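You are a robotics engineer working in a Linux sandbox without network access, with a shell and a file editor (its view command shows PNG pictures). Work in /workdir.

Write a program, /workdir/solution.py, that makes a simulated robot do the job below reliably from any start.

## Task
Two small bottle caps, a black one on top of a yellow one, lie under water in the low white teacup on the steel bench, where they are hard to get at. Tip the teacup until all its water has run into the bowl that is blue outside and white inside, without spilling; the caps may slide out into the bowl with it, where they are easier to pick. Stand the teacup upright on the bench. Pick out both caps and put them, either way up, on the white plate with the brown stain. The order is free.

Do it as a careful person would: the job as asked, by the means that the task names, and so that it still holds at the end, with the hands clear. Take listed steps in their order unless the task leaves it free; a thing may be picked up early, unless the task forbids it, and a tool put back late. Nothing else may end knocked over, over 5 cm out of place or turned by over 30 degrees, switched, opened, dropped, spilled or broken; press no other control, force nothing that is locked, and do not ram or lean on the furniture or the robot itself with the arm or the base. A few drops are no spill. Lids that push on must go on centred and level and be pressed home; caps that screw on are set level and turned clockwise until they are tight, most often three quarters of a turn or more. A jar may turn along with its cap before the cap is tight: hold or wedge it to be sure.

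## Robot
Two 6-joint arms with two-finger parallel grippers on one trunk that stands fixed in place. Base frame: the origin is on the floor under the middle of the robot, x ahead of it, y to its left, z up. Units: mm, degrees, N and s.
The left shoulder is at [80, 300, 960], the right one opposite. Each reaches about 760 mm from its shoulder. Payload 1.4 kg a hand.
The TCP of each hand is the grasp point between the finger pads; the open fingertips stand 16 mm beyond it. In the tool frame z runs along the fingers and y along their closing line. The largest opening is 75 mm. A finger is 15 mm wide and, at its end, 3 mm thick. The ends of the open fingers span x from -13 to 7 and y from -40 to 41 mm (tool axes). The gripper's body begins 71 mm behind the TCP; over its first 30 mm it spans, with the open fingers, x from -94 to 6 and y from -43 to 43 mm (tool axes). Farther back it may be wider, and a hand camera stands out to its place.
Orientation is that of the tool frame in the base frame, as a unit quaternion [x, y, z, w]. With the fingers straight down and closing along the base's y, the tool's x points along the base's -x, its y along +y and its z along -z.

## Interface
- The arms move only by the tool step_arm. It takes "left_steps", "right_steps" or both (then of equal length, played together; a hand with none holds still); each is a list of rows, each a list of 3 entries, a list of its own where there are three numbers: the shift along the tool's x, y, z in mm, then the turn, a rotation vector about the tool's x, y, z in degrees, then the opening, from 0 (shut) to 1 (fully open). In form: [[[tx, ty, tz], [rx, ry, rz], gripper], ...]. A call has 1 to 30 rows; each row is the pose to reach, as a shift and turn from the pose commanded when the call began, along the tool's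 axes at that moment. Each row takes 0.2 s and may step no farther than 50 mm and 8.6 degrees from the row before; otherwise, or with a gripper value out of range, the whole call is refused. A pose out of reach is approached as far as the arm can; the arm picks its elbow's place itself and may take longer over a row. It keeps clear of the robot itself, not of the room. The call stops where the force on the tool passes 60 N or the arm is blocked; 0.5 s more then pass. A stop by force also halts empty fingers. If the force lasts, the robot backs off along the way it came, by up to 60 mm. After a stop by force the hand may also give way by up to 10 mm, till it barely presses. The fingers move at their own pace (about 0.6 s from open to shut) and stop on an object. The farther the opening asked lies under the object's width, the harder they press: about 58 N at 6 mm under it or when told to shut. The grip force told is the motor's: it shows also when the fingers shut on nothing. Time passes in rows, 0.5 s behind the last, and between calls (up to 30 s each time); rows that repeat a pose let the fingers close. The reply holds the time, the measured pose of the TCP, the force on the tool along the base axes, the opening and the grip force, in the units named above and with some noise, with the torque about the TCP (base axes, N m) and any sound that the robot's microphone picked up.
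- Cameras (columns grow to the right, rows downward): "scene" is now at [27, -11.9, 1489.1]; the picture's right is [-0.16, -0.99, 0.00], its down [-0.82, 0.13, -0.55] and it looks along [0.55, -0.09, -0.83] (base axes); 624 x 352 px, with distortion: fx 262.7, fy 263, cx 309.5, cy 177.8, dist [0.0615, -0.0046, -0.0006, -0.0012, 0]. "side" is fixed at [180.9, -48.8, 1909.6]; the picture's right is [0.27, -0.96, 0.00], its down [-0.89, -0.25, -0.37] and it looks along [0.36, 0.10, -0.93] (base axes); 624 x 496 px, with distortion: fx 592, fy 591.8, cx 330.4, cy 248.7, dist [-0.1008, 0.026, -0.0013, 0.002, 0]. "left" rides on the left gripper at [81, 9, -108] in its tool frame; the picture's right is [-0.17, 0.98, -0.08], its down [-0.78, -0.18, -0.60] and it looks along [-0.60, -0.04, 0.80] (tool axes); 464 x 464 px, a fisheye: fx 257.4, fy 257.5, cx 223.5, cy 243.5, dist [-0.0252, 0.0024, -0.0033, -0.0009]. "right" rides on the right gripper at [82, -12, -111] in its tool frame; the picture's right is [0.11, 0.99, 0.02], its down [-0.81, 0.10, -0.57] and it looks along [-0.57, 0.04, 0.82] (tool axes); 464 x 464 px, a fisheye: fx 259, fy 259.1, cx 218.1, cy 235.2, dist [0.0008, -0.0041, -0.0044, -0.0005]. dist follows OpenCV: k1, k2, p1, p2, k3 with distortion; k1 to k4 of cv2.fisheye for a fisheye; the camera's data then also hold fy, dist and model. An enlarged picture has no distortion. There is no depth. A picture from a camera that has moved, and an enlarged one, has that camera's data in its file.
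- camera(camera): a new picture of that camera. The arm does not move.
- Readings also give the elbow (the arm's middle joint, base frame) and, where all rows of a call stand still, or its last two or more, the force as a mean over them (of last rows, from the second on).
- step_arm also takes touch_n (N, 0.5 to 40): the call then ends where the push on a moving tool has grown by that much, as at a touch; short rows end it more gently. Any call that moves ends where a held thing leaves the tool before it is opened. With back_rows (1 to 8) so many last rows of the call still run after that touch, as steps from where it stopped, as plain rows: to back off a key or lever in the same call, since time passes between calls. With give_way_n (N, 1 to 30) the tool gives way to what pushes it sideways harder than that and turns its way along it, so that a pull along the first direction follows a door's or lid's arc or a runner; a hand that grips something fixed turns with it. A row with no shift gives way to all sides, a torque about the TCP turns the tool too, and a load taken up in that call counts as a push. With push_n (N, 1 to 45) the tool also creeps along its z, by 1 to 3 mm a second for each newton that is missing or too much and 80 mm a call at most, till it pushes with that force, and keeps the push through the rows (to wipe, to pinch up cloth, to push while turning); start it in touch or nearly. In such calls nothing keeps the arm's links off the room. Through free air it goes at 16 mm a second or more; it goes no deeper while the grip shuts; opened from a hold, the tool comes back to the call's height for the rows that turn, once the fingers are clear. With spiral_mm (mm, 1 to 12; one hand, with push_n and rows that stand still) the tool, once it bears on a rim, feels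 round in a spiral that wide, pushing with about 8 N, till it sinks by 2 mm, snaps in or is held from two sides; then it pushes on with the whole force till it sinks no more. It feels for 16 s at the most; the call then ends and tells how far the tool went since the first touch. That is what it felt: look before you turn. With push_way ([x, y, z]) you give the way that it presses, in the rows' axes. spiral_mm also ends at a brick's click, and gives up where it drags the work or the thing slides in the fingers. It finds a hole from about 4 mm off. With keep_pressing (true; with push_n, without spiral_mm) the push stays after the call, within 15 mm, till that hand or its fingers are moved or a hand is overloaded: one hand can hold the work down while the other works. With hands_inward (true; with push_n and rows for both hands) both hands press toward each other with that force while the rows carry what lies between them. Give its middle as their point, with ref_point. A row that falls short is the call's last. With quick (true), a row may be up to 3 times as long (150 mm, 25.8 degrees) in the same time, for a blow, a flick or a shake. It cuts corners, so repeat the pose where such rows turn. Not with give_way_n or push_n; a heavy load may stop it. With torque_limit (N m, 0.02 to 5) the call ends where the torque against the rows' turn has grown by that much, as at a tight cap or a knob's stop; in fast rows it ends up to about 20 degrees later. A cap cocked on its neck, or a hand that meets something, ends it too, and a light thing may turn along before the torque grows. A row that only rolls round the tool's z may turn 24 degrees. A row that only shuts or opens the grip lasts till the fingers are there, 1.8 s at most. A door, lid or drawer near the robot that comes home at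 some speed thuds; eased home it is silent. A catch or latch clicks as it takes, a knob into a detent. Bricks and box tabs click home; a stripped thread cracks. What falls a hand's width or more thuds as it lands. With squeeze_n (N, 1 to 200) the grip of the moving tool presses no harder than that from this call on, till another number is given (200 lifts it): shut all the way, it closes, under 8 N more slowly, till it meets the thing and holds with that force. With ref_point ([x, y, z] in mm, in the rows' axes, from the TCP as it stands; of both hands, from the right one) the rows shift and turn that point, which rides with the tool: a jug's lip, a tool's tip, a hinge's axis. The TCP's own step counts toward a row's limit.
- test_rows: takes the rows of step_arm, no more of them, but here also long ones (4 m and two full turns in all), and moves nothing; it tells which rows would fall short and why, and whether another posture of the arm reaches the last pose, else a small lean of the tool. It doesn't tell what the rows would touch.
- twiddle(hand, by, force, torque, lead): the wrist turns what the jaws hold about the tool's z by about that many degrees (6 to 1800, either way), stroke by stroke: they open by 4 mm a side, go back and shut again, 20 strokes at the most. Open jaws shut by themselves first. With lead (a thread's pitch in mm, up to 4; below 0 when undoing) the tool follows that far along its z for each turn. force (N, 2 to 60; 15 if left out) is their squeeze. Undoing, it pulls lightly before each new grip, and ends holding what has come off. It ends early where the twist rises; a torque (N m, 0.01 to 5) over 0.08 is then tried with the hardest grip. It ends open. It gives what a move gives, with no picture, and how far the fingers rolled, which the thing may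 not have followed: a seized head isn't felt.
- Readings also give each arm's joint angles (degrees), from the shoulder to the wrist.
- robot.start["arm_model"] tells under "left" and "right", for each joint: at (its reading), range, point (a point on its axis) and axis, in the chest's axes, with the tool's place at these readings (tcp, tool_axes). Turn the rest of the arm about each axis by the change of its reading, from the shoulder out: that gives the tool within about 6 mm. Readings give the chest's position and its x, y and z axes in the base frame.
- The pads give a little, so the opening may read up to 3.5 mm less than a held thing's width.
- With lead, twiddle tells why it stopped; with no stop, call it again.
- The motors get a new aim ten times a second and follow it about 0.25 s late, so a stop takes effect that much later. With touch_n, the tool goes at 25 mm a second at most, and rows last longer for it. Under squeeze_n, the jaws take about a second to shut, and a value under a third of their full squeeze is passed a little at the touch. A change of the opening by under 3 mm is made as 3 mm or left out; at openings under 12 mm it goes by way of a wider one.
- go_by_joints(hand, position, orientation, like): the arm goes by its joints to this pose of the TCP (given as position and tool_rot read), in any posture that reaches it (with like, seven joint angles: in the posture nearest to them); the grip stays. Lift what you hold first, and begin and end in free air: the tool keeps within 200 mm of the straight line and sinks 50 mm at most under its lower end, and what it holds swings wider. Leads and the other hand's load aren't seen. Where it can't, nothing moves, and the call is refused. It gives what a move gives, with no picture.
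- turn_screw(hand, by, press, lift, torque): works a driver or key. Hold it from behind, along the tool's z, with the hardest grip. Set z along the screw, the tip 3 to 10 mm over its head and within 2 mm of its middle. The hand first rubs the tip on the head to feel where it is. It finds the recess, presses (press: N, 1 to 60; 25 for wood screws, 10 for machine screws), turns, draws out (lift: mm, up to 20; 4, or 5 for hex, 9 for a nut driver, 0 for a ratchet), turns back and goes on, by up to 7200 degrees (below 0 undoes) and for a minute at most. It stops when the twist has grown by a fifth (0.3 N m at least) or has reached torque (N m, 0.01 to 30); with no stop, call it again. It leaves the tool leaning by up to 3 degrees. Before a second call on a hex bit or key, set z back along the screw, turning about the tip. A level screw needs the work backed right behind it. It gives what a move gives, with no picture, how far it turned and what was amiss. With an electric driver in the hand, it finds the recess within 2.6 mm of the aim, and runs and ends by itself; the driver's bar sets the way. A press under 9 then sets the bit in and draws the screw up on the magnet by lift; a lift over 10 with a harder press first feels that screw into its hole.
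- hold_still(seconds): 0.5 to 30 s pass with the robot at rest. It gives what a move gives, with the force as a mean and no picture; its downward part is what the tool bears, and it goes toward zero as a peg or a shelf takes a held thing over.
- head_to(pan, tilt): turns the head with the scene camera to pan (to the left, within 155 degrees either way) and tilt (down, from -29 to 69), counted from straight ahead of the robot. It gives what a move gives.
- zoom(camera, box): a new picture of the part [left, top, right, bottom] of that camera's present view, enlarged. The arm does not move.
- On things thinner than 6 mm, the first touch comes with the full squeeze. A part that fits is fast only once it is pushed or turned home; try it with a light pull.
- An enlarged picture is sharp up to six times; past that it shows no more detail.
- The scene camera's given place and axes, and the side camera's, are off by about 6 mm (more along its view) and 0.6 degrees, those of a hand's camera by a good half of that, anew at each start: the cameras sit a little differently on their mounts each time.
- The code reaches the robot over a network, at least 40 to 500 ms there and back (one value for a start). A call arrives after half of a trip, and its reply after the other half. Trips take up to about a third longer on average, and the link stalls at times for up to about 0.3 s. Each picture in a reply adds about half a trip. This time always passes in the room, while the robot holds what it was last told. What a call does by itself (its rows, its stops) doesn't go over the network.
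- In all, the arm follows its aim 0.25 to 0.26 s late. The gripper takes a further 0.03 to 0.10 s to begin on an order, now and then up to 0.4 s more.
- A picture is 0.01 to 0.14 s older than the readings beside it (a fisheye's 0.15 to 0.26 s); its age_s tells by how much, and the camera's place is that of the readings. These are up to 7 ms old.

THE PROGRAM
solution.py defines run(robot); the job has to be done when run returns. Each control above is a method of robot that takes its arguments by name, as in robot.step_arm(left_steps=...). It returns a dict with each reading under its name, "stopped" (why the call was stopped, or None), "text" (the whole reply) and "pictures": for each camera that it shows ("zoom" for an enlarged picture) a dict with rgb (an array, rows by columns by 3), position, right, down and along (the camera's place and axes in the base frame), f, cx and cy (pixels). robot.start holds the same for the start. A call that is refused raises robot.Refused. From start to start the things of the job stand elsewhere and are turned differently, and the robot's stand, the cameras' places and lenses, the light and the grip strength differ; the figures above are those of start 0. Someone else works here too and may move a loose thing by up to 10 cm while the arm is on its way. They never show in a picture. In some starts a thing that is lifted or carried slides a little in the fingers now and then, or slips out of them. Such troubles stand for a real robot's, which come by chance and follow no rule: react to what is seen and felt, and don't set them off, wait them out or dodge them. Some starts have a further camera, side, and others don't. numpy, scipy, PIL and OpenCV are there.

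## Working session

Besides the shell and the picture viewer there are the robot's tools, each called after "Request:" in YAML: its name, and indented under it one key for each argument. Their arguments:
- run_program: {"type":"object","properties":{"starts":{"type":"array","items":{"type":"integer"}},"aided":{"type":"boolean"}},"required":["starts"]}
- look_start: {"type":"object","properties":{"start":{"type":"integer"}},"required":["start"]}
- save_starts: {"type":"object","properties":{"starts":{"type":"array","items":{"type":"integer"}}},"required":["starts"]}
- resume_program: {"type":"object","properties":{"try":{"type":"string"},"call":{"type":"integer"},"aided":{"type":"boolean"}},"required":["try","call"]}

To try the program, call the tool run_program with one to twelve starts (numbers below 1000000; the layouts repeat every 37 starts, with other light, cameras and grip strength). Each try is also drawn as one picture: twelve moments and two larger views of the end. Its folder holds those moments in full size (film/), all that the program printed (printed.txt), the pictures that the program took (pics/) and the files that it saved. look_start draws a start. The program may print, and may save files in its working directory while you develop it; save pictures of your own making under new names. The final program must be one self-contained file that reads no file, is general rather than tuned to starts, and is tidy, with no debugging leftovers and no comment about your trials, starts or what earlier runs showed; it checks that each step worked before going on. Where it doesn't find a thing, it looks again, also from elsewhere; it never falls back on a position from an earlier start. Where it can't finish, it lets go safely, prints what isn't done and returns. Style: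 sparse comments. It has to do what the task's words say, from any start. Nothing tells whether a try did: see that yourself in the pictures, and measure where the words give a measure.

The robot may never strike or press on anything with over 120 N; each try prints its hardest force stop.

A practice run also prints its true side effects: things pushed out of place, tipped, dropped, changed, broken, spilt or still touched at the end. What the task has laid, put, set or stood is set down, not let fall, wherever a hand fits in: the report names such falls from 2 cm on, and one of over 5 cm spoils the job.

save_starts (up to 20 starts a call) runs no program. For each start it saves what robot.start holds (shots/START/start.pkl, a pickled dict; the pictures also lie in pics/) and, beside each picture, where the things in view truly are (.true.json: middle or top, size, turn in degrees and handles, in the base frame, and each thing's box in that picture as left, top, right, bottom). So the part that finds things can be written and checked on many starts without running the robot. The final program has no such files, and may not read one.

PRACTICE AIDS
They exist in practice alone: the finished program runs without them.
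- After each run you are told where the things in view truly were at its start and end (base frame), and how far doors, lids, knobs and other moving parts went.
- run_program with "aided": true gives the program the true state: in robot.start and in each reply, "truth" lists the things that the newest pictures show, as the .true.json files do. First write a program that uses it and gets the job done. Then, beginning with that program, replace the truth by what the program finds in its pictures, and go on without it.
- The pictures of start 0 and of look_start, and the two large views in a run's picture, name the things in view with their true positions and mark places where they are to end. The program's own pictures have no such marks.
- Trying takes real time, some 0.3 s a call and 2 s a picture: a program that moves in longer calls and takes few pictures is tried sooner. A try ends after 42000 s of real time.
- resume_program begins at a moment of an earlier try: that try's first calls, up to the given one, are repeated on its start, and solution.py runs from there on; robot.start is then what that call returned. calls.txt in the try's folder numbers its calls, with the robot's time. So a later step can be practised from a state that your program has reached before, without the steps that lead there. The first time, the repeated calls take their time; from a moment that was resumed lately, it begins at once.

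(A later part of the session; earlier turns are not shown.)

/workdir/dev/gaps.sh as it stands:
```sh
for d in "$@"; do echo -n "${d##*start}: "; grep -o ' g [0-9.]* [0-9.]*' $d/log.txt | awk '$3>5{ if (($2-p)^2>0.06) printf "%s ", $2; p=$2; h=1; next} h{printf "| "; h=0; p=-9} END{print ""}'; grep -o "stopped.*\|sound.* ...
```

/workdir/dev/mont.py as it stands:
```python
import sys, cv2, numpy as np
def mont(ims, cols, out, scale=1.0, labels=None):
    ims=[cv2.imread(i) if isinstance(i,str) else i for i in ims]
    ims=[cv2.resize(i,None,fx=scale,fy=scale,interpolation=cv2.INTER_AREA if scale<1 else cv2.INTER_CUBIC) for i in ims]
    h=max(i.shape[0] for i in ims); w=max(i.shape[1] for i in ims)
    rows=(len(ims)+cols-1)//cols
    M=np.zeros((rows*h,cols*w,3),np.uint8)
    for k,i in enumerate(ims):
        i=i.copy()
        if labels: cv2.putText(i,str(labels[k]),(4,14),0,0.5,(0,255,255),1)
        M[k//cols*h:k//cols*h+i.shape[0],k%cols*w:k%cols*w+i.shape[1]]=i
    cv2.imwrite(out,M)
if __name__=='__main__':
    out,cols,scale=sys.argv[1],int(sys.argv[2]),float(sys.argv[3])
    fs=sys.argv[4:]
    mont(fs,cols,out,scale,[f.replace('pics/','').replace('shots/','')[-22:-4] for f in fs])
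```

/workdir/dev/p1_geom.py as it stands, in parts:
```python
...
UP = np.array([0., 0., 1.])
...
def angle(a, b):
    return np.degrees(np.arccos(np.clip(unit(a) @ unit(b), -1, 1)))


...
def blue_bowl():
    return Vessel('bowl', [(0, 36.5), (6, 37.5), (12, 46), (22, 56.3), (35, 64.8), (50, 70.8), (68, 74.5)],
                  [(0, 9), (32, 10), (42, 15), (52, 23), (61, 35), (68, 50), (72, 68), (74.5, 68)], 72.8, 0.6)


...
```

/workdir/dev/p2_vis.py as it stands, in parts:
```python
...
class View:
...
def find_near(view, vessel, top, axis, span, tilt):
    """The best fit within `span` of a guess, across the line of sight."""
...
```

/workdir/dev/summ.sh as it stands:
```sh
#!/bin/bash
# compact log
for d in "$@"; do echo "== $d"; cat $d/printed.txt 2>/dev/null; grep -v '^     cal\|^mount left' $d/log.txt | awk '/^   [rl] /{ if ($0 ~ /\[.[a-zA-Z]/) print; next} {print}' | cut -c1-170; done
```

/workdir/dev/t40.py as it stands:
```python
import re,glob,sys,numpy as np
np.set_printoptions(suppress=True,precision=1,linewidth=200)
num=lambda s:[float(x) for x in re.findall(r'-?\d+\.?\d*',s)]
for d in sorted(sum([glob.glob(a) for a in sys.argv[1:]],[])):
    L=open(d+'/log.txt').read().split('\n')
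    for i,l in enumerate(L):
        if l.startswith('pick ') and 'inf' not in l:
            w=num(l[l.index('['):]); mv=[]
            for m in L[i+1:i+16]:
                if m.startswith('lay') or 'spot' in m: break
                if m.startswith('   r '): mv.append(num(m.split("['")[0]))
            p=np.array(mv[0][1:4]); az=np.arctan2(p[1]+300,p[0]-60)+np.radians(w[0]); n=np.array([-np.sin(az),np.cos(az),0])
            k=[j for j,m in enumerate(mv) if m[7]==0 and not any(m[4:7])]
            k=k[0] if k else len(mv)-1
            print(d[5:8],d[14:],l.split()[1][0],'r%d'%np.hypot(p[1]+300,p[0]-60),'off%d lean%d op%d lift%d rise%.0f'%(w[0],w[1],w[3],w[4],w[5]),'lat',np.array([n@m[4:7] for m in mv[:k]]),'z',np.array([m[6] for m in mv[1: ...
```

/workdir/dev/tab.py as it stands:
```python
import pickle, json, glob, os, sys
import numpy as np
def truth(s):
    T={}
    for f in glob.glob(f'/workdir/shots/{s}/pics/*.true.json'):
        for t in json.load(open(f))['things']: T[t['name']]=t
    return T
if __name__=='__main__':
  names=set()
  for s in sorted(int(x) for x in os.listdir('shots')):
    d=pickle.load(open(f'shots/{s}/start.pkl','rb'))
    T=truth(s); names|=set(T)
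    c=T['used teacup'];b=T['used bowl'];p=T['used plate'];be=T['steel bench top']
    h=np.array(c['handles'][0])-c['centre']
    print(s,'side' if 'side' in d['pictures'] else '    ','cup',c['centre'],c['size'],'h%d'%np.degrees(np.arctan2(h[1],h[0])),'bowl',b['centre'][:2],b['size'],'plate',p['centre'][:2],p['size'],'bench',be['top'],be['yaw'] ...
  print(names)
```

```bash
cd /workdir && grep -v '  cal\|mount l' runs/030_start147/log.txt | head -22 | cut -c1-260; ls runs/030_start147/film; sed -n '/^water/,$p' runs/030_start154/log.txt | grep -v '  cal\|spot\|mount' | cut -c1-200
```

```text
mount right 0.89 [-2.8 -0.2  7.4]
   r 4.1 [ 232 -521 1040] e [ 0.7 -0.2  1.5] r0.6 F [ 2 -2  2] q [90 74 90  0] g 75.0 0.0 
   l 8.1 [ 232  521 1040] e [0.  1.  0.7] r0.3 F [4 4 3] q [90 74 90  0] g 75.0 0.2 
1 spot plate 1.0 [440.1  97.4 857.5] d  tilt [0. 0.]
2 spot bowl 0.99 [ 596.7 -357.4  901.1] d  tilt [0. 0.]
3 spot teacup 0.96 [ 493.4 -102.6  900.2] d  tilt [0. 0.]
   r 16.5 [ 591 -274  969] e [2.  1.3 2. ] r0.8 F [4 0 2] q [ 37  71  94 -61] g 75.0 0.0 
4 sight bowl 1.0 [ 591.5 -355.7  910.9] d [-1.  -0.8  5.4] tilt [-0.5 -4.3]
   r 20.0 [472 -69 957] e [-0.9 -1.6 -4.1] r1.0 F [5 3 1] q [110   6  93  -3] g 31.6 0.0 
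5 sight teacup 0.98 [490.5 -99.2 900.6] d [-3.4  3.6  1.1] tilt [-0.6 -0.8]
   r 22.3 [471 -67 921] e [-1.2 -0.2 -4.1] r0.8 F [-4 -3  1] q [116  -2  94  -2] g 31.6 0.0 
   r 24.6 [471 -67 887] e [ 0.4 -1.3 -1. ] r0.3 F [-2 -1  3] q [120 -10  94  -2] g 31.6 0.0 
   r 26.4 [473 -68 887] e [0. 0. 0.] r0.0 F [0 0 2] q [120 -10  94  -2] g 7.0 55.1 
   r 29.0 [472 -67 907] e [-0.2 -0.1 -2.2] r0.4 F [ 0 -2 -5] q [118  -6  94  -2] g 6.9 54.9 
plan [29.4  1.  52. ] -23.56 [ -96. -102.] 120.0
   r 31.7 [ 624 -274  978] e [-142.5  206.9   17.4] r71.4 F [0 0 0] q [107   8  95  -2] g 0.0 42.1 ['stopped in row 8 (right hand): the held thing left the tool; the commanded pose is now the measured one']
   r 33.5 [482 -67 995] e [0. 0. 0.] r0.0 F [0 0 0] q [107   8  95  -2] g 26.0 0.1 
   r 36.1 [ 482  -67 1060] e [ 0.1 -0.7  2.4] r0.5 F [ 0  0 -2] q [93 22 95 -2] g 26.0 0.0 
   r 41.3 [ 232 -521 1040] e [-2.7 -0.6  2.5] r0.5 F [ 0  0 -2] q [89 75 87  0] g 26.0 0.1 
6 spot plate 1.0 [440.3  97.5 857.3] d [ 0.2  0.1 -0.3] tilt [0. 0.]
7 spot bowl 0.99 [ 596.5 -357.3  901.3] d [ 4.1 -2.  -4.8] tilt [0. 0.]
8 spot teacup 0.28 [747.3 -87.7 857. ] d [254.7  13.7 -42.5] tilt [0. 0.]
00_0s.png
01_8s.png
02_9s.png
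03_16s.png
04_22s.png
05_29s.png
06_41s.png
07_42s.png
08_46s.png
09_49s.png
10_52s.png
11_54s.png
water 0.0
12 caps plate
   r 94.5 [ 601 -152  986] e [ 1.9  1.6 -2. ] r0.3 F [-8 -3 -3] q [ 46  58  95 -94] g 26.4 0.0 
13 sight bowl 1.0 [ 687.1 -218.9  920.9] d [-1.5 -3.3  1.2] tilt [ 0.8 -1.7]
14 caps bowl black [-4.2  2.3] full 0.94 cov 0.00;
pick black 42.21 [ 0.  42.5  0.  44.   0.   7.1 99. ]
   r 100.0 [ 676 -216  965] e [-0.8 -0.7  0.9] r0.4 F [-3  0  0] q [34 40 88 -1] g 44.3 0.1 
15 sight bowl 0.94 [ 690.9 -216.8  919.5] d [ 3.1  0.7 -1.3] tilt [0.1 0.1]
16 caps hover
   r 102.8 [ 679 -215  907] e [3.2 0.5 5.3] r1.3 F [-3  0  1] q [34 38 89 -1] g 44.3 0.1 
   r 105.1 [ 679 -215  883] e [-0.4  0.2  2.5] r0.3 F [9 1 1] q [41 33 89 -1] g 44.3 0.0 
   r 108.8 [ 679 -217  891] e [0. 0. 0.] r0.0 F [4 0 0] q [41 32 89 -1] g 15.8 12.0 
   r 111.2 [ 679 -215  933] e [-3.5 -0.6 -5.8] r1.1 F [7 1 0] q [43 34 89  0] g 13.9 10.2 
lay [  0.1  15.  -27.   43.    0.    0.6   0. ]
   r 115.6 [558  77 952] e [ 0.5 -0.5 -4. ] r0.6 F [5 4 0] q [40 36 87 -3] g 13.9 10.1 
17 sight plate 1.0 [550.9 113.7 876.2] d [-7.6  1.7  4.5] tilt [ 0.8 -0.1]
lay [  0.1  15.  -27.   43.    0.    0.6   0. ]
   r 118.3 [554  79 894] e [-0.5 -1.3 -3.6] r0.2 F [-6 -5  1] q [47 30 86 -3] g 13.9 9.9 
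   r 120.5 [554  79 878] e [ 6.6  4.1 11.6] r2.3 F [-2  0  4] q [49 27 86 -3] g 13.3 14.6 
   r 121.9 [554  79 894] e [ 1.   0.6 -3.1] r0.4 F [-8 -7  0] q [45 32 86 -3] g 13.3 14.8 
   r 123.7 [554  79 878] e [ 2.7  2.  13.1] r1.5 F [6 4 2] q [49 27 86 -3] g 13.3 13.9 
   r 125.0 [554  79 894] e [ 0.7  0.1 -3.6] r0.2 F [-6 -4  0] q [47 30 86 -3] g 13.3 14.0 
   r 126.8 [554  79 878] e [ 8.2  5.9 11.9] r2.8 F [6 4 4] q [49 26 86 -3] g 13.3 14.0 
   r 129.2 [554  79 878] e [ 8.3  5.9 11.7] r2.9 F [2 2 4] q [49 26 86 -3] g 13.0 14.0 
   r 130.9 [554  80 880] e [0. 0. 0.] r0.0 F [-3 -3  2] q [49 28 86 -3] g 25.1 0.0 
   r 133.1 [554  80 920] e [-2.  -1.5 -4.6] r0.9 F [-6 -5 -1] q [40 38 86 -3] g 25.1 0.1 
   r 136.1 [551  78 911] e [0. 0. 0.] r0.0 F [-2 -1 -1] q [40 38 86 -3] g 0.0 25.8 
   r 138.1 [580  65 918] e [-3.2 -2.5 -2.9] r0.3 F [-2 -1  1] q [19 49 84 -5] g 0.0 25.8 
   r 140.0 [580  65 896] e [-0.5 -0.3  3.2] r0.2 F [6 3 1] q [26 43 84 -5] g 0.0 25.8 
   r 141.6 [580  65 896] e [-1.2 -0.5 -2.5] r0.7 F [-1  0  1] q [24 44 84 -6] g 0.0 25.8 
   r 143.7 [549 102 905] e [ 0.2 -2.  -1.6] r0.5 F [-1 -1 -2] q [27 44 87 -2] g 0.0 26.1 
   r 145.4 [549 101 903] e [0. 0. 0.] r0.0 F [ 0  0 -1] q [28 43 87 -2] g 30.1 0.1 
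   r 147.2 [549 101 928] e [-1.8  0.8 -5.5] r0.5 F [5 4 2] q [40 35 87 -1] g 30.1 0.1 
   r 155.2 [ 232 -521 1040] e [-0.3  2.1  1.2] r0.3 F [ 2 -1  2] q [88 73 89  0] g 30.1 0.1 
21 caps plate black [-12.5 -18.5] full 0.97 cov 0.00;
   r 164.7 [ 602 -151  986] e [3.4 2.9 3.2] r0.8 F [-5 -3 -3] q [ 45  58  95 -94] g 30.1 0.1 
22 sight bowl 0.98 [ 688.1 -216.9  921.1] d [-1.  -2.2  1.4] tilt [ 0.7 -1.1]
23 caps bowl yellow [-4.8 16.2] full 0.90 cov 0.00;
pick yellow 65.78 [ 0.  42.5  7.  44.   0.   9.2 99. ]
   r 173.6 [ 676 -202  967] e [ 0.8 -1.5  4.7] r0.6 F [-1  0 -1] q [45 31 81  1] g 44.0 0.1 
24 sight bowl 0.87 [ 691.9 -216.   919.7] d [ 3.4  0.4 -1.3] tilt [-0.5  0.2]
25 caps hover
   r 176.5 [ 679 -202  910] e [-1.   1.2  4.3] r0.3 F [4 0 0] q [28 42 82  2] g 44.0 0.1 
   r 178.9 [ 679 -202  886] e [ 0.5 -2.2 -3.2] r0.5 F [7 1 0] q [39 33 82  1] g 44.0 0.1 
   r 181.7 [ 680 -204  883] e [0. 0. 0.] r0.0 F [1 1 0] q [39 33 82  1] g 30.1 14.9 
   r 184.3 [ 679 -202  936] e [-0.5  1.3 -7.5] r0.9 F [16  2  2] q [38 36 81  1] g 30.1 15.3 
lay [  8.6 -15.   38.   52.    0.   11.5   0.5]
   r 189.1 [551 157 952] e [ 2.  -4.1 26.9] r3.4 F [12 11  3] q [42 21 91  0] g 16.7 0.1 ['stopped in row 21 (right hand): the held thing left the tool; the commanded pose is now the measured one']
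26 sight plate 1.0 [568.5 126.1 877.1] d [-2.   2.7  5.4] tilt [0.5 0. ]
lay [  6.  -15.   38.   52.   15.    9.6   0. ]
   r 192.4 [549 159 952] e [ 0.2 -2.2  8.9] r1.2 F [-4 -3  0] q [41 23 90 15] g 0.0 20.4 
   r 194.6 [549 157 961] e [0. 0. 0.] r0.0 F [2 3 1] q [41 22 90 15] g 12.1 0.0 
   r 196.8 [ 549  157 1001] e [ 2.2 -2.1  4.1] r0.7 F [7 6 2] q [42 21 90 15] g 12.1 0.1 
   r 199.0 [ 551  154 1003] e [0. 0. 0.] r0.0 F [ 1  0 -1] q [43 21 90 15] g 0.0 0.1 
   r 206.9 [ 232 -521 1040] e [-4.8  2.4 -2.8] r0.9 F [ 3 -2  2] q [88 73 88  0] g 0.0 0.1 
30 caps plate yellow [43.4 17.2] full 0.97 cov 0.00; black [-12.5 -18.5] full 0.97 cov 0.00;
```

View /workdir/runs/030_start147/film.png

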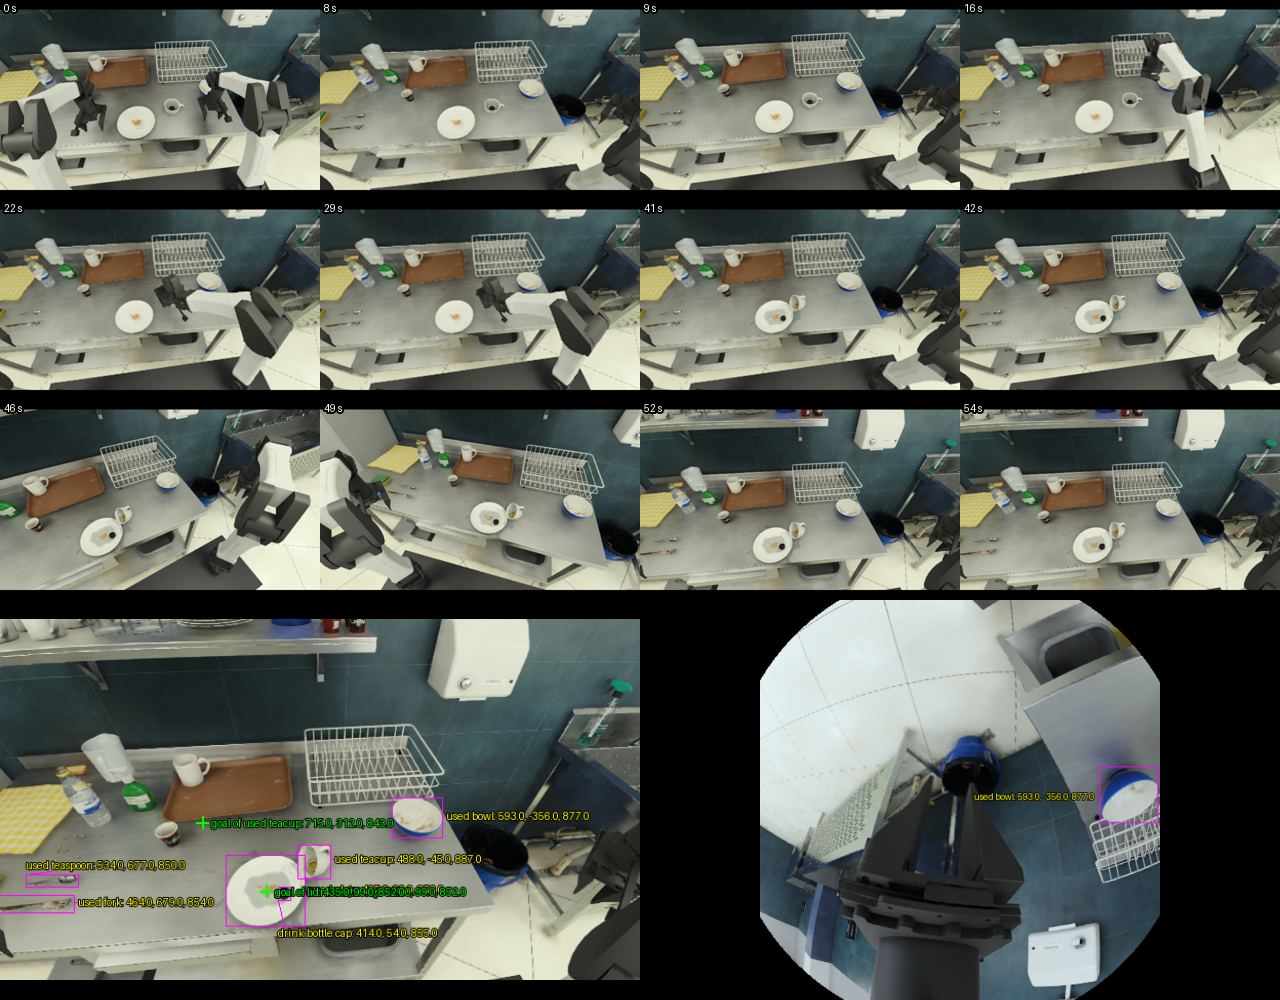

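```bash
cd /workdir && grep -v '  cal\|mount' runs/016_start114/log.txt | sed -n '9,16p' | cut -c1-200; cat runs/017_start114/printed.txt | head -20; cut -c1-130 runs/017_start114/log.txt | head -24; python3 dev/mont.py /tmp/m.png 4 0.9 runs/030_start154/d01[467]*.jpg runs/030_start154/d02[1356]*.jpg runs/030_start154/d030*.jpg
```

```text
5 sight teacup 0.79 [558.9 -97.  897.5] d [  3.6  -1.  -12.6] tilt [-1.  -4.8]
water 0.15
   r 26.2 [537 -62 962] e [0.9 1.  0.2] r0.6 F [6 3 1] q [92 12 92 -5] g 32.5 0.0 
6 sight teacup 0.97 [ 560.2 -100.9  909.3] d [ 3.1 -3.7  4.2] tilt [0.9 0.2]
   r 30.1 [537 -64 931] e [-1.2 -0.1 -4. ] r0.6 F [-1  2  2] q [97  5 92 -5] g 32.5 0.1 
   r 32.6 [537 -64 897] e [ 0.3  0.2 -0.3] r0.3 F [0 1 1] q [100   0  91  -5] g 32.5 0.2 
   r 34.5 [539 -64 897] e [0. 0. 0.] r0.0 F [-2 -1  1] q [101  -1  92  -5] g 6.6 54.2 
   r 37.1 [539 -64 917] e [1.1 2.5 0.5] r0.8 F [ 0  0 -6] q [98  2 91 -5] g 6.6 53.4 
[]
0 38.0 [547.4, -68.8, 918.6] 11.6 0.0 None [570.0, -108.0, 892.0] 4 []
1 39.2 [545.2, -71.0, 920.8] 3.2 53.9 None [568.0, -108.0, 892.0] 5 []
2 40.3 [543.6, -70.8, 927.9] 3.2 53.8 None [567.0, -108.0, 900.0] 4 []
3 41.5 [543.9, -71.7, 934.3] 3.2 53.8 None [567.0, -109.0, 905.0] 4 []
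4 42.6 [543.5, -71.4, 941.2] 3.2 54.0 None [567.0, -109.0, 913.0] 5 []
5 43.7 [542.7, -71.1, 947.4] 3.2 53.6 None [566.0, -109.0, 919.0] 4 []
6 44.9 [543.7, -71.4, 955.9] 3.2 54.0 None [567.0, -109.0, 927.0] 5 []
7 46.1 [543.0, -71.5, 962.8] 3.2 54.9 None [566.0, -109.0, 934.0] 5 []
8 47.2 [543.7, -72.1, 969.4] 3.2 54.1 None [566.0, -109.0, 941.0] 5 []
9 48.4 [543.7, -71.9, 976.5] 3.2 54.2 None [567.0, -108.0, 948.0] 5 []
10 49.6 [544.5, -71.7, 983.1] 3.2 54.1 None [567.0, -108.0, 956.0] 5 []
11 50.8 [542.4, -72.3, 990.3] 3.2 53.5 None [566.0, -109.0, 962.0] 5 []
```

View /tmp/m.png

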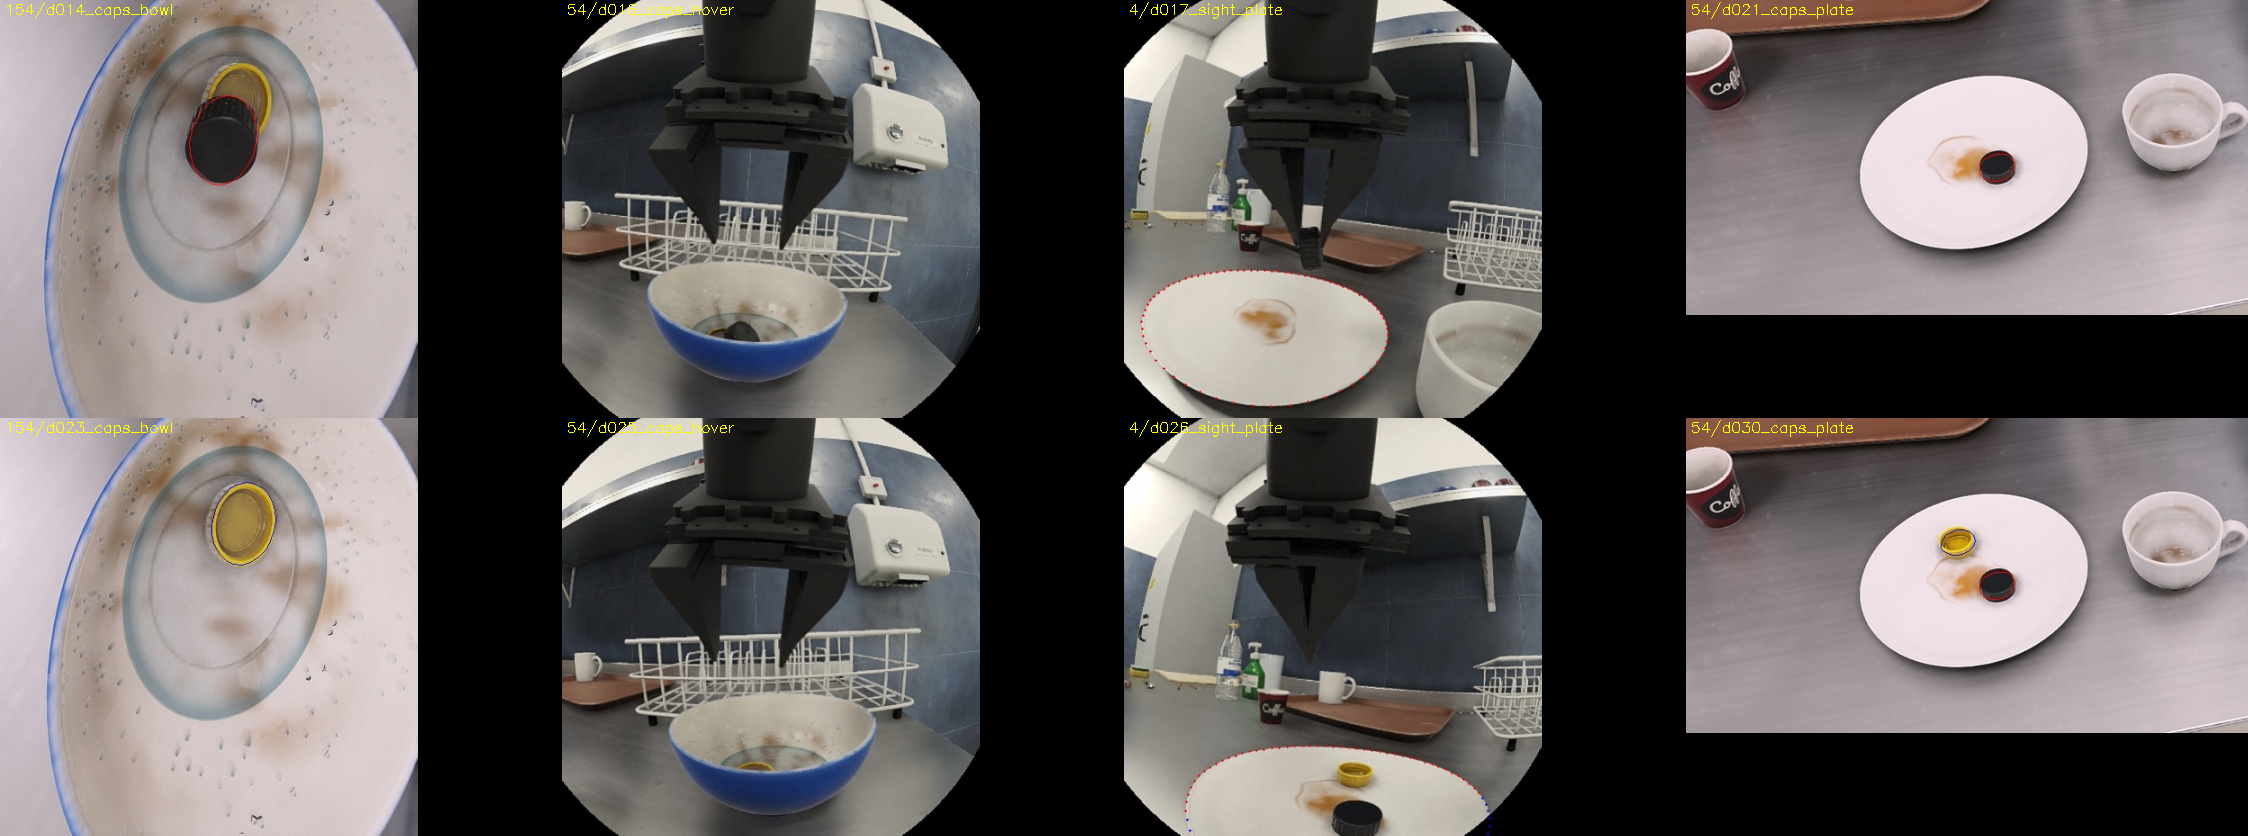

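```bash
cd /workdir && bash dev/gaps.sh runs/030_*; python3 dev/t40.py 'runs/030_*' | cut -c1-110;  bash dev/summ.sh runs/030_start204 | grep -v 'spot\|^moved\|sight' | cut -c1-130; python3 dev/mont.py /tmp/m.png 4 0.6 $(for s in 144 145 146 176 200 201 202 203 204 205; do ls runs/030_start$s/*caps_plate.jpg | tail -1; done)
```

```text
144: 6.4 5.7 | 31.0 | 0.0 | 30.1 | 
145: 6.5 6.2 | 29.8 | 0.0 | 30.5 | 0.0 
146: 6.8 | 30.7 | 0.0 | 29.8 | 
147: 7.0 0.0 | 
stopped in row 8 (right hand): the held thing left the tool; the commanded pose is now the measured 
154: 6.8 6.5 | 15.8 13.9 13.3 13.0 | 0.0 | 30.1 | 0.0 | 
stopped in row 21 (right hand): the held thing left the tool; the commanded pose is now the measured
176: 7.0 6.6 | 29.7 | 30.8 | 0.0 
200: 5.9 5.2 4.9 4.5 4.2 | 30.1 | 29.7 | 
201: 7.0 | 31.8 | 0.0 | 29.8 | 
202: 7.1 | 30.9 | 0.0 | 29.6 | 
203: 6.8 6.5 6.1 | 31.0 | 0.0 | 29.5 | 
204: 6.5 4.8 | 7.0 6.7 5.5 | 23.0 0.0 | 29.5 | 31.0 | 0.0 
205: 6.6 6.2 | 30.8 | 0.0 | 29.6 | 
030 144 y r428 off70 lean22 op50 lift0 rise2 lat [ 0.4 -0.4 -0.4] z [0.7 0.7] q3 59.0 gap 31.0
030 144 b r432 off70 lean27 op50 lift0 rise0 lat [1.1 0.1 0.1] z [0.6 1.8] q3 60.0 gap 30.1
030 145 b r577 off-20 lean35 op57 lift0 rise3 lat [-0.5  1.   1.1] z [-0.1  2.2] q3 30.0 gap 29.8
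030 145 y r547 off10 lean27 op50 lift0 rise2 lat [ 0.9 -1.8  0.5] z [0.1 1.6] q3 33.0 gap 30.5
030 146 y r493 off-80 lean27 op50 lift0 rise0 lat [-1.5  2.4 -0.4] z [0.3 2.5] q3 39.0 gap 30.7
030 146 b r486 off-70 lean22 op50 lift0 rise2 lat [-1.3  1.2  1.5  0.1] z [-0.2  4.8  1.1] q3 42.0 gap 29.8
030 154 b r621 off0 lean42 op44 lift0 rise7 lat [-0.6  0.1  0.3] z [5.3 2.5] q3 34.0 gap 15.8
030 154 y r623 off0 lean42 op44 lift0 rise9 lat [-1.6  1.3 -2.3] z [ 4.3 -3.2] q3 28.0 gap 30.1
030 176 b r533 off-20 lean22 op50 lift0 rise2 lat [-0.5 -0.4 -1.3  0.6] z [4.7 3.7 3. ] q3 32.0 gap 29.7
030 176 y r560 off-60 lean45 op50 lift0 rise1 lat [-0.9 -1.2  0.4  2.1] z [-1.1  7.1  4.1] q3 32.0 gap 30.8
030 200 y r490 off-60 lean27 op50 lift0 rise0 lat [-1.5 -1.   0.1] z [-3.   1.9] q3 50.0 gap 30.1
030 200 b r486 off-80 lean22 op44 lift0 rise3 lat [ 1.9 -2.3  2.7  3.1] z [-4.2  1.6  1. ] q3 42.0 gap 29.7
030 201 y r510 off-30 lean27 op50 lift0 rise2 lat [-1.2 -0.7 -0.7] z [-1.3  0.2] q3 41.0 gap 31.8
030 201 b r488 off30 lean25 op50 lift0 rise0 lat [-0.3  0.3  0.1] z [-3.2  2.7] q3 59.0 gap 29.8
030 202 y r532 off50 lean25 op50 lift0 rise2 lat [ 0.2 -0.7 -0. ] z [0.7 0.9] q3 31.0 gap 30.9
030 202 b r546 off60 lean35 op50 lift0 rise3 lat [-0.1  0.9 -1.  -0.1] z [-0.7  3.9 -0.4] q3 24.0 gap 29.6
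030 203 y r532 off60 lean25 op50 lift0 rise1 lat [ 0.9 -0.6 -0.2] z [-0.1  1.6] q3 26.0 gap 31.0
030 203 b r529 off60 lean25 op50 lift0 rise2 lat [-0.7 -0.6  0.5] z [2.9 1. ] q3 32.0 gap 29.5
030 204 y r522 off-70 lean30 op50 lift0 rise1 lat [-2.1  1.7 -0. ] z [-0.3  2.5] q3 33.0 gap 23.0
030 204 b r500 off-10 lean22 op50 lift0 rise2 lat [-0.4  0.2  1.2] z [4.7 1. ] q3 49.0 gap 29.5
030 204 y r525 off-70 lean32 op50 lift0 rise1 lat [ 0.7 -0.7  0.9] z [-0.9  2.8] q3 35.0 gap 31.0
030 205 y r483 off60 lean27 op50 lift0 rise0 lat [ 0.6  0.6 -0.1] z [-1.2 -0.9] q3 58.0 gap 30.8
030 205 b r454 off30 lean22 op50 lift0 rise3 lat [-1.2 -0.3 -1.2] z [1.  0.7] q3 76.0 gap 29.6
== runs/030_start204
mount right 0.87 [ 2.3  2.7 -1.5]
water 0.1
plan [26.9  1.  52. ] -26.09 [-102. -102.] 120.0
water 0.0
16 caps plate
18 caps bowl black [-7.6 19.8] full 0.92 cov 0.00; yellow [ -1.6 -13.4] full 0.78 cov 0.00;
pick yellow 9.62 [-70.   30.    0.   50.    0.    1.1  19.6]
20 caps hover yellow [ -3.1 -14.6] full 0.70 cov 0.00;
24 caps plate
26 caps bowl black [-18.7   7.7] full 0.85 cov 0.00; yellow [  0.8 -18. ] full 0.78 cov 0.00;
pick black 8.77 [-10.   22.5   0.   50.    0.    2.3   7.7]
28 caps hover black [-20.3   7.5] full 0.78 cov 0.00;
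lay [ 9.9 15.  27.  46.   0.  23.2  0. ]
lay [  9.9  15.  -27.   46.    0.   23.2   0. ]
33 caps plate black [  9.5 -24.5] full 0.98 cov 0.00;
35 caps bowl yellow [  0.4 -17.4] full 0.84 cov 0.00;
pick yellow 10.55 [-70.   32.5   0.   50.    0.    1.3  99. ]
37 caps hover yellow [ -2.1 -19.4] full 0.73 cov 0.00;
lay [ 5.8 30.  27.  43.   0.  10.5  0. ]
lay [ 5.8 30.  27.  43.   0.  10.5  0. ]
42 caps plate black [  9.1 -24. ] full 0.98 cov 0.00; yellow [-41.5  -1.5] full 0.95 cov 0.00;
```

View /tmp/m.png

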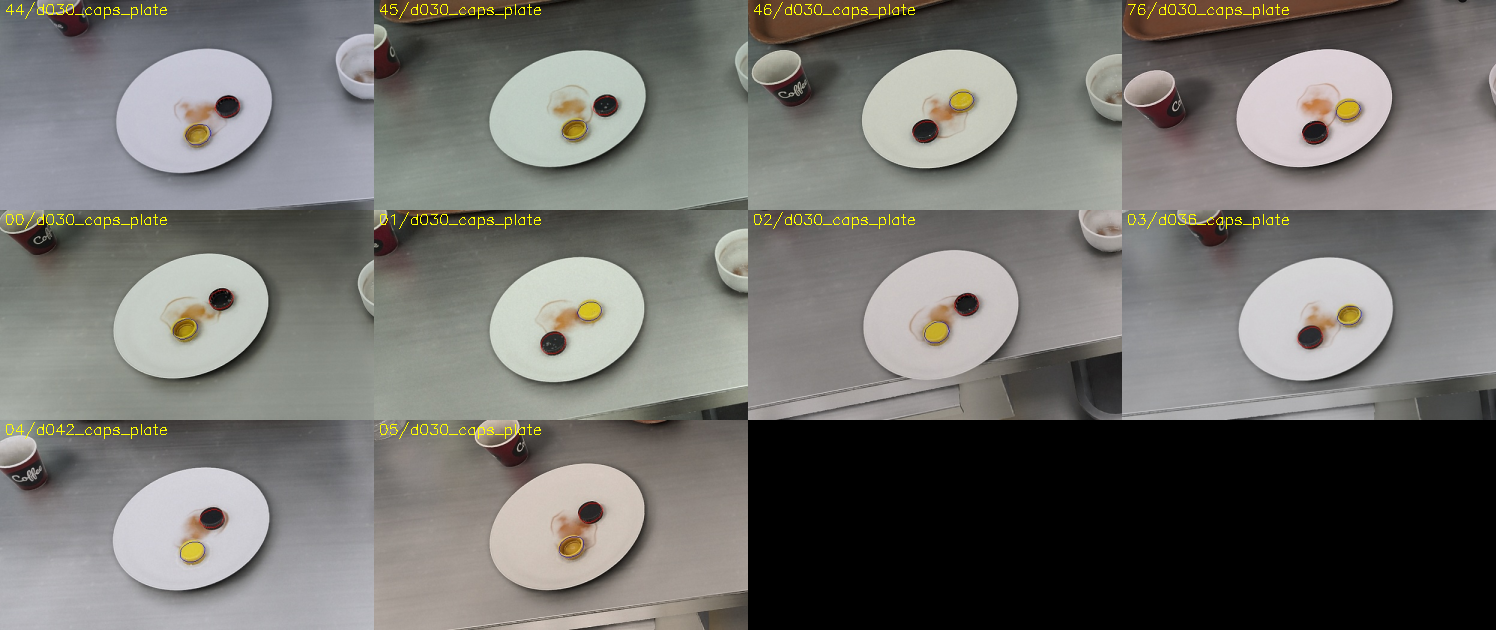

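```bash
cd /workdir && bash dev/summ.sh runs/030_start203 | grep 'sight\|pick' | cut -c1-130; sed -n '/^17 sight/,/^21 /p' runs/030_start204/log.txt | cut -c1-150;  python3 dev/mont.py /tmp/m.png 4 0.9 runs/030_start204/d018*.jpg runs/030_start204/d020*.jpg runs/030_start204/d026*.jpg $(bash dev/summ.sh runs/030_start203 | awk '/sight/ && $4<0.8{printf "runs/030_start203/d%03d*.jpg ", $1}')
```

```text
4 sight bowl 1.0 [ 593.  -320.3  904.7] d [-3.6  3.9 -7. ] tilt [ 2.4 -0.7]
5 sight teacup 0.97 [ 578.6 -147.4  905.6] d [-0.   0.4 -0. ] tilt [-0.5  0.9]
6 sight bowl 0.96 [ 594.6 -330.3  917.2] d [-1.9 -6.2  5.7] tilt [-0.4  2.4]
7 sight bowl 0.96 [ 597.2 -326.   913.4] d [ 0.7  2.3 -1. ] tilt [-0.4  1.6]
13 sight bowl 1.0 [ 594.6 -325.5  912.4] d [-2.  -1.2  0.7] tilt [ 3.7 -6.7]
14 sight bowl 1.0 [ 587.6 -319.9  908.3] d [-9.   4.3 -3.4] tilt [-13.7   2. ]
15 sight bowl 0.34 [ 618.8 -345.2  915.7] d [ 22.2 -20.9   4.1] tilt [-2.4  2.4]
19 sight bowl 1.0 [ 596.7 -322.1  909.2] d [ 0.1  2.2 -2.5] tilt [ 3.5 -2.4]
pick yellow 9.83 [60.  25.   0.  50.   0.   1.4 99. ]
21 sight bowl 0.99 [ 596.5 -322.8  911.8] d [-0.1  0.1  1.9] tilt [-0.5 -1.6]
23 sight plate 1.0 [523.5 155.5 867.4] d [-0.8  2.3  3.8] tilt [ 1.  -0.6]
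28 sight bowl 1.0 [ 593.  -326.1  914.3] d [-3.6 -1.9  2.6] tilt [ 0.3 -3.2]
pick black 10.62 [60.  25.   0.  50.   0.   1.7 99. ]
30 sight bowl 0.98 [ 596.7 -322.4  908.9] d [ 3.   3.5 -5.1] tilt [-0.3 -0.7]
32 sight plate 1.0 [524.  154.6 866.1] d [-0.3  1.4  2.5] tilt [ 0.6 -0.1]
17 sight bowl 0.95 [ 579.4 -368.2  928.3] d [0.  2.5 2.6] tilt [ 0.8 -1. ]
     cal [ 1.1 -0.2 -0.2  0.4  1.5 -2.7  1.2  5.4  5.5] res [0.1 1.3 1.6] [ 0.6 -0.6]
18 caps bowl black [-7.6 19.8] full 0.92 cov 0.00; yellow [ -1.6 -13.4] full 0.78 cov 0.00;
pick yellow 9.62 [-70.   30.    0.   50.    0.    1.1  19.6]
   r 125.1 [ 577 -377  967] e [ -2.3   0.9 -10.5] r1.6 F [-8  0 -3] q [ 40  74 117  75] g 49.4 0.1 
19 sight bowl 0.88 [ 577.5 -368.8  925.1] d [-2.   0.6 -2.2] tilt [-0.  -0.2]
     cal [ 1.2 -0.1 -0.3  0.4  1.7 -2.5  1.4  5.1  6. ] res [-1.3  1.4 -0.5] [-0.1 -0.1]
20 caps hover yellow [ -3.1 -14.6] full 0.70 cov 0.00;
moved [-1.5 -1.1  0. ] shift [-1.4  0.1 -2.1]
   r 127.6 [ 574 -377  909] e [ 2.  -1.2 -0.3] r0.4 F [-2  0  1] q [ 33  77 116  75] g 49.4 0.0 
   r 129.8 [ 574 -377  885] e [-0.1  0.4  2.5] r0.2 F [8 0 0] q [ 42  71 117  74] g 49.4 0.1 
   r 136.4 [ 575 -377  893] e [0. 0. 0.] r0.0 F [5 0 2] q [ 43  70 117  74] g 23.0 10.6 
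   r 138.7 [ 574 -377  935] e [0.6 0.4 2.1] r0.2 F [7 0 1] q [ 40  74 117  75] g 0.0 41.8 
   r 140.5 [ 574 -377  937] e [0. 0. 0.] r0.0 F [7 0 1] q [ 41  73 117  75] g 40.1 0.1 
   r 142.4 [ 574 -377  967] e [-0.5  0.1 -1.3] r0.3 F [ 2  0 -1] q [ 43  72 117  75] g 40.1 0.0 
   r 146.6 [ 232 -521 1040] e [ 0.8 -0.9  1.7] r1.0 F [ 2 -2  0] q [92 72 88  1] g 40.1 0.2 
21 spot plate 1.0 [537.7 167.8 877.8] d [-0.1 -0.   0.1] tilt [0. 0.]
```

View /tmp/m.png

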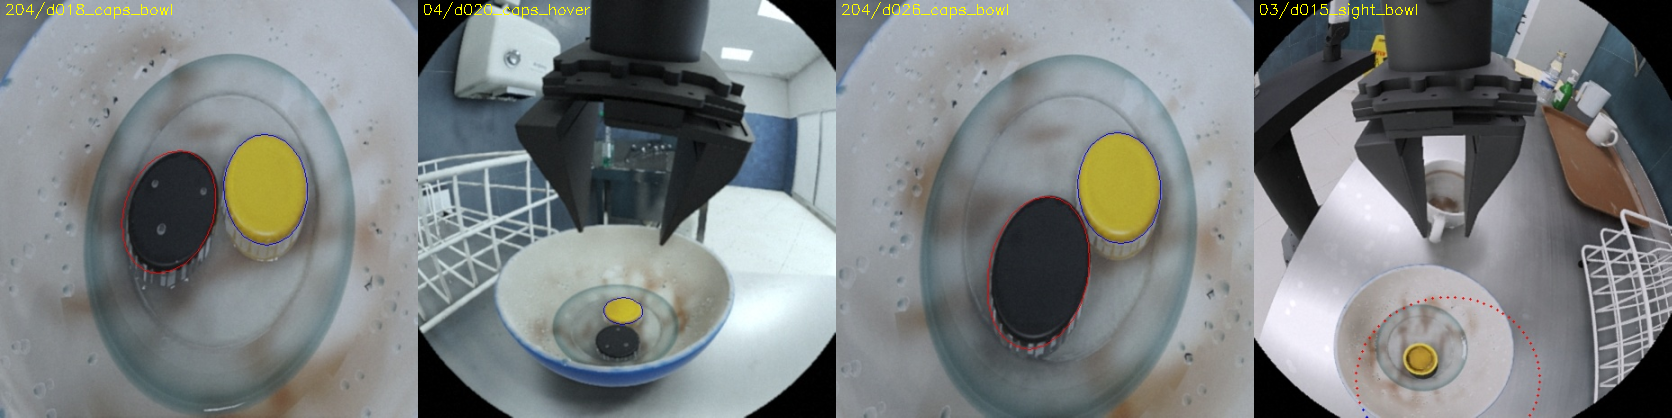

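```bash
cd /workdir/dev && cat lib.py; cat > t41.py <<'E'
from lib import *
import glob
rows=[]
for f in sorted(glob.glob('../runs/023_*/d*sight_bowl.pkl')+glob.glob('../runs/030_*/d*sight_bowl.pkl')):
    d=pickle.load(open(f,'rb')); v=View.__new__(View); v.__dict__.update(d['view']); v.soft=cv2.GaussianBlur(v.rgb.astype(np.float32),(0,0),0.9)
    a=angle(v.p-d['top0'],UP)
    if a>26 or d['share']<0.7: continue
    s,t,ax=find_near(v,blue_bowl(),d['top0'],UP,18 if 'd004' not in f else 33,0.4)
    print(f[12:26],'%2.0f'%a,'old',d['top']-d['top0'],np.degrees(d['axis'][:2]),'new %.2f'%s,t-d['top0'],np.degrees(ax[:2]))
E
python3 t41.py | cut -c1-130
```

```text
import pickle,glob,sys,time
exec(''.join(l for f in sorted(glob.glob('/workdir/dev/p[0-9]_*.py')) for l in open(f) if '#DBG' not in l))
from mont import mont
from tab import truth
np.set_printoptions(suppress=True, linewidth=200, precision=1)
def mk(d):
    v=View.__new__(View); v.__dict__=dict(d); v.soft=cv2.GaussianBlur(v.rgb.astype(np.float32),(0,0),0.9); return v
start130/d004_ 22 old [ -1.1   4.2 -16.3] [-2.2 -5.1] new 0.99 [ -0.8   4.9 -16.1] [-1.5 -3.6]
start130/d013_ 21 old [-0.9  1.5 -0.4] [-1.5 -2.7] new 1.00 [-0.6  2.2 -0.4] [-1.  -1.6]
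start130/d022_ 22 old [-0.7  0.7 -0.9] [-1.4 -2.4] new 1.00 [-0.4  1.3 -0.7] [-0.8 -1.3]
start132/d004_  8 old [ 4.  11.8 -3.7] [-0.3 -2.5] new 0.98 [ 4.  13.1 -3.6] [-0.  -0.1]
start132/d013_  9 old [-1.4  3.5  0.3] [-0.3 -1.6] new 0.95 [-1.2  4.4  0.4] [-0.  -0.1]
start132/d022_  7 old [-3.5  1.   0.6] [-2.5 -3.1] new 0.95 [-1.9  3.1  0.6] [-0. -0.]
start134/d013_  7 old [ 2.5  0.6 -4.4] [ 2.2 -1.9] new 1.00 [ 1.4  1.5 -4.9] [ 0.  -0.1]
start134/d022_ 22 old [-1.5 -1.  -0.1] [ 0.5 -0.9] new 1.00 [-1.7 -0.6 -0.5] [-0.  -0.3]
start135/d004_ 22 old [11.3 -5.1 -9.9] [-1.4 -3.3] new 1.00 [11.4 -5.1 -9.2] [-0.5 -2.8]
start135/d013_ 22 old [ 0.7  1.5 -1.2] [ 0.3 -3.3] new 1.00 [ 0.7  2.2 -1.7] [-0.1 -2.2]
start135/d022_ 22 old [ 3.9  2.9 -2.8] [2.  0.2] new 1.00 [ 0.7  1.2 -1.7] [-0.1 -1.7]
start136/d004_  7 old [14.9  0.4 -6.9] [-3.3  3.7] new 0.98 [16.9 -1.6 -6.5] [-0.1  0.3]
start136/d013_  7 old [4.9 0.2 0.6] [ 3.3 -1.2] new 0.98 [2.1 1.  0.9] [-0.  0.]
start136/d022_  7 old [ 2.8 -1.3 -0.1] [ 3.5 -1.9] new 1.00 [-0.4  0.2  0.4] [-0.   0.1]
start138/d004_ 23 old [ 7.9 -6.6 -4.2] [1.3 0.7] new 0.97 [ 7.5 -6.9 -4.6] [0.4 0.1]
start138/d013_ 24 old [1.8 2.8 2.7] [-0.  -0.1] new 0.92 [1.8 2.8 2.7] [-0.1 -0.1]
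start138/d022_ 23 old [1.5 1.  1. ] [0.6 0.3] new 0.91 [0.8 0.8 1.1] [0. 0.]
start144/d004_ 24 old [15.2 -0.7 -6. ] [ 0.1 -0.1] new 0.99 [15.1 -0.7 -6. ] [ 0. -0.]
start144/d022_ 24 old [ 0.6  1.1 -0.1] [1.9 0.1] new 0.98 [-0.2  1.  -0.5] [ 0.7 -0. ]
start147/d004_ 21 old [-1.  -0.8  5.4] [-0.5 -4.3] new 1.00 [1.7 2.4 2.9] [-0.  -0.4]
start154/d004_ 26 old [15.9 -5.  -3.3] [-0.8 -0.2] new 0.95 [15.5 -4.7  1.1] [-0.1 -3. ]
start176/d022_ 26 old [-2.2  5.5  1.2] [-0.3 -0.8] new 1.00 [-2.1  5.7  1.2] [-0.1 -0.2]
start202/d004_  8 old [-4.1 -1.7 -2.3] [ 3.8 -0.8] new 1.00 [-6.  -1.2 -2.9] [ 0.1 -0.1]
start203/d004_  7 old [-3.6  3.9 -7. ] [ 2.4 -0.7] new 0.98 [-4.8  4.4 -7.3] [ 0. -0.]
start203/d013_  6 old [-2.  -1.2  0.7] [ 3.7 -6.7] new 1.00 [-2.1  3.6 -3.6] [ 0. -0.]
start203/d014_  6 old [-9.   4.3 -3.4] [-13.7   2. ] new 1.00 [-2.1  3.6 -3.6] [ 0. -0.]
start203/d019_  6 old [ 0.1  2.2 -2.5] [ 3.5 -2.4] new 1.00 [-1.8  3.8 -3.3] [ 0. -0.]
start203/d028_ 20 old [-3.6 -1.9  2.6] [ 0.3 -3.2] new 1.00 [-3.3 -0.5  1.8] [-0.  -1.2]
start204/d004_ 20 old [ -6.6  -5.2 -14.5] [-1.7 -5.2] new 1.00 [ -6.   -4.8 -13.7] [-0.1 -3.5]
start204/d034_ 20 old [ 0.7  0.3 -0.9] [-1.1 -3. ] new 1.00 [ 1.2  0.8 -0.5] [-0.2 -1.7]
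```

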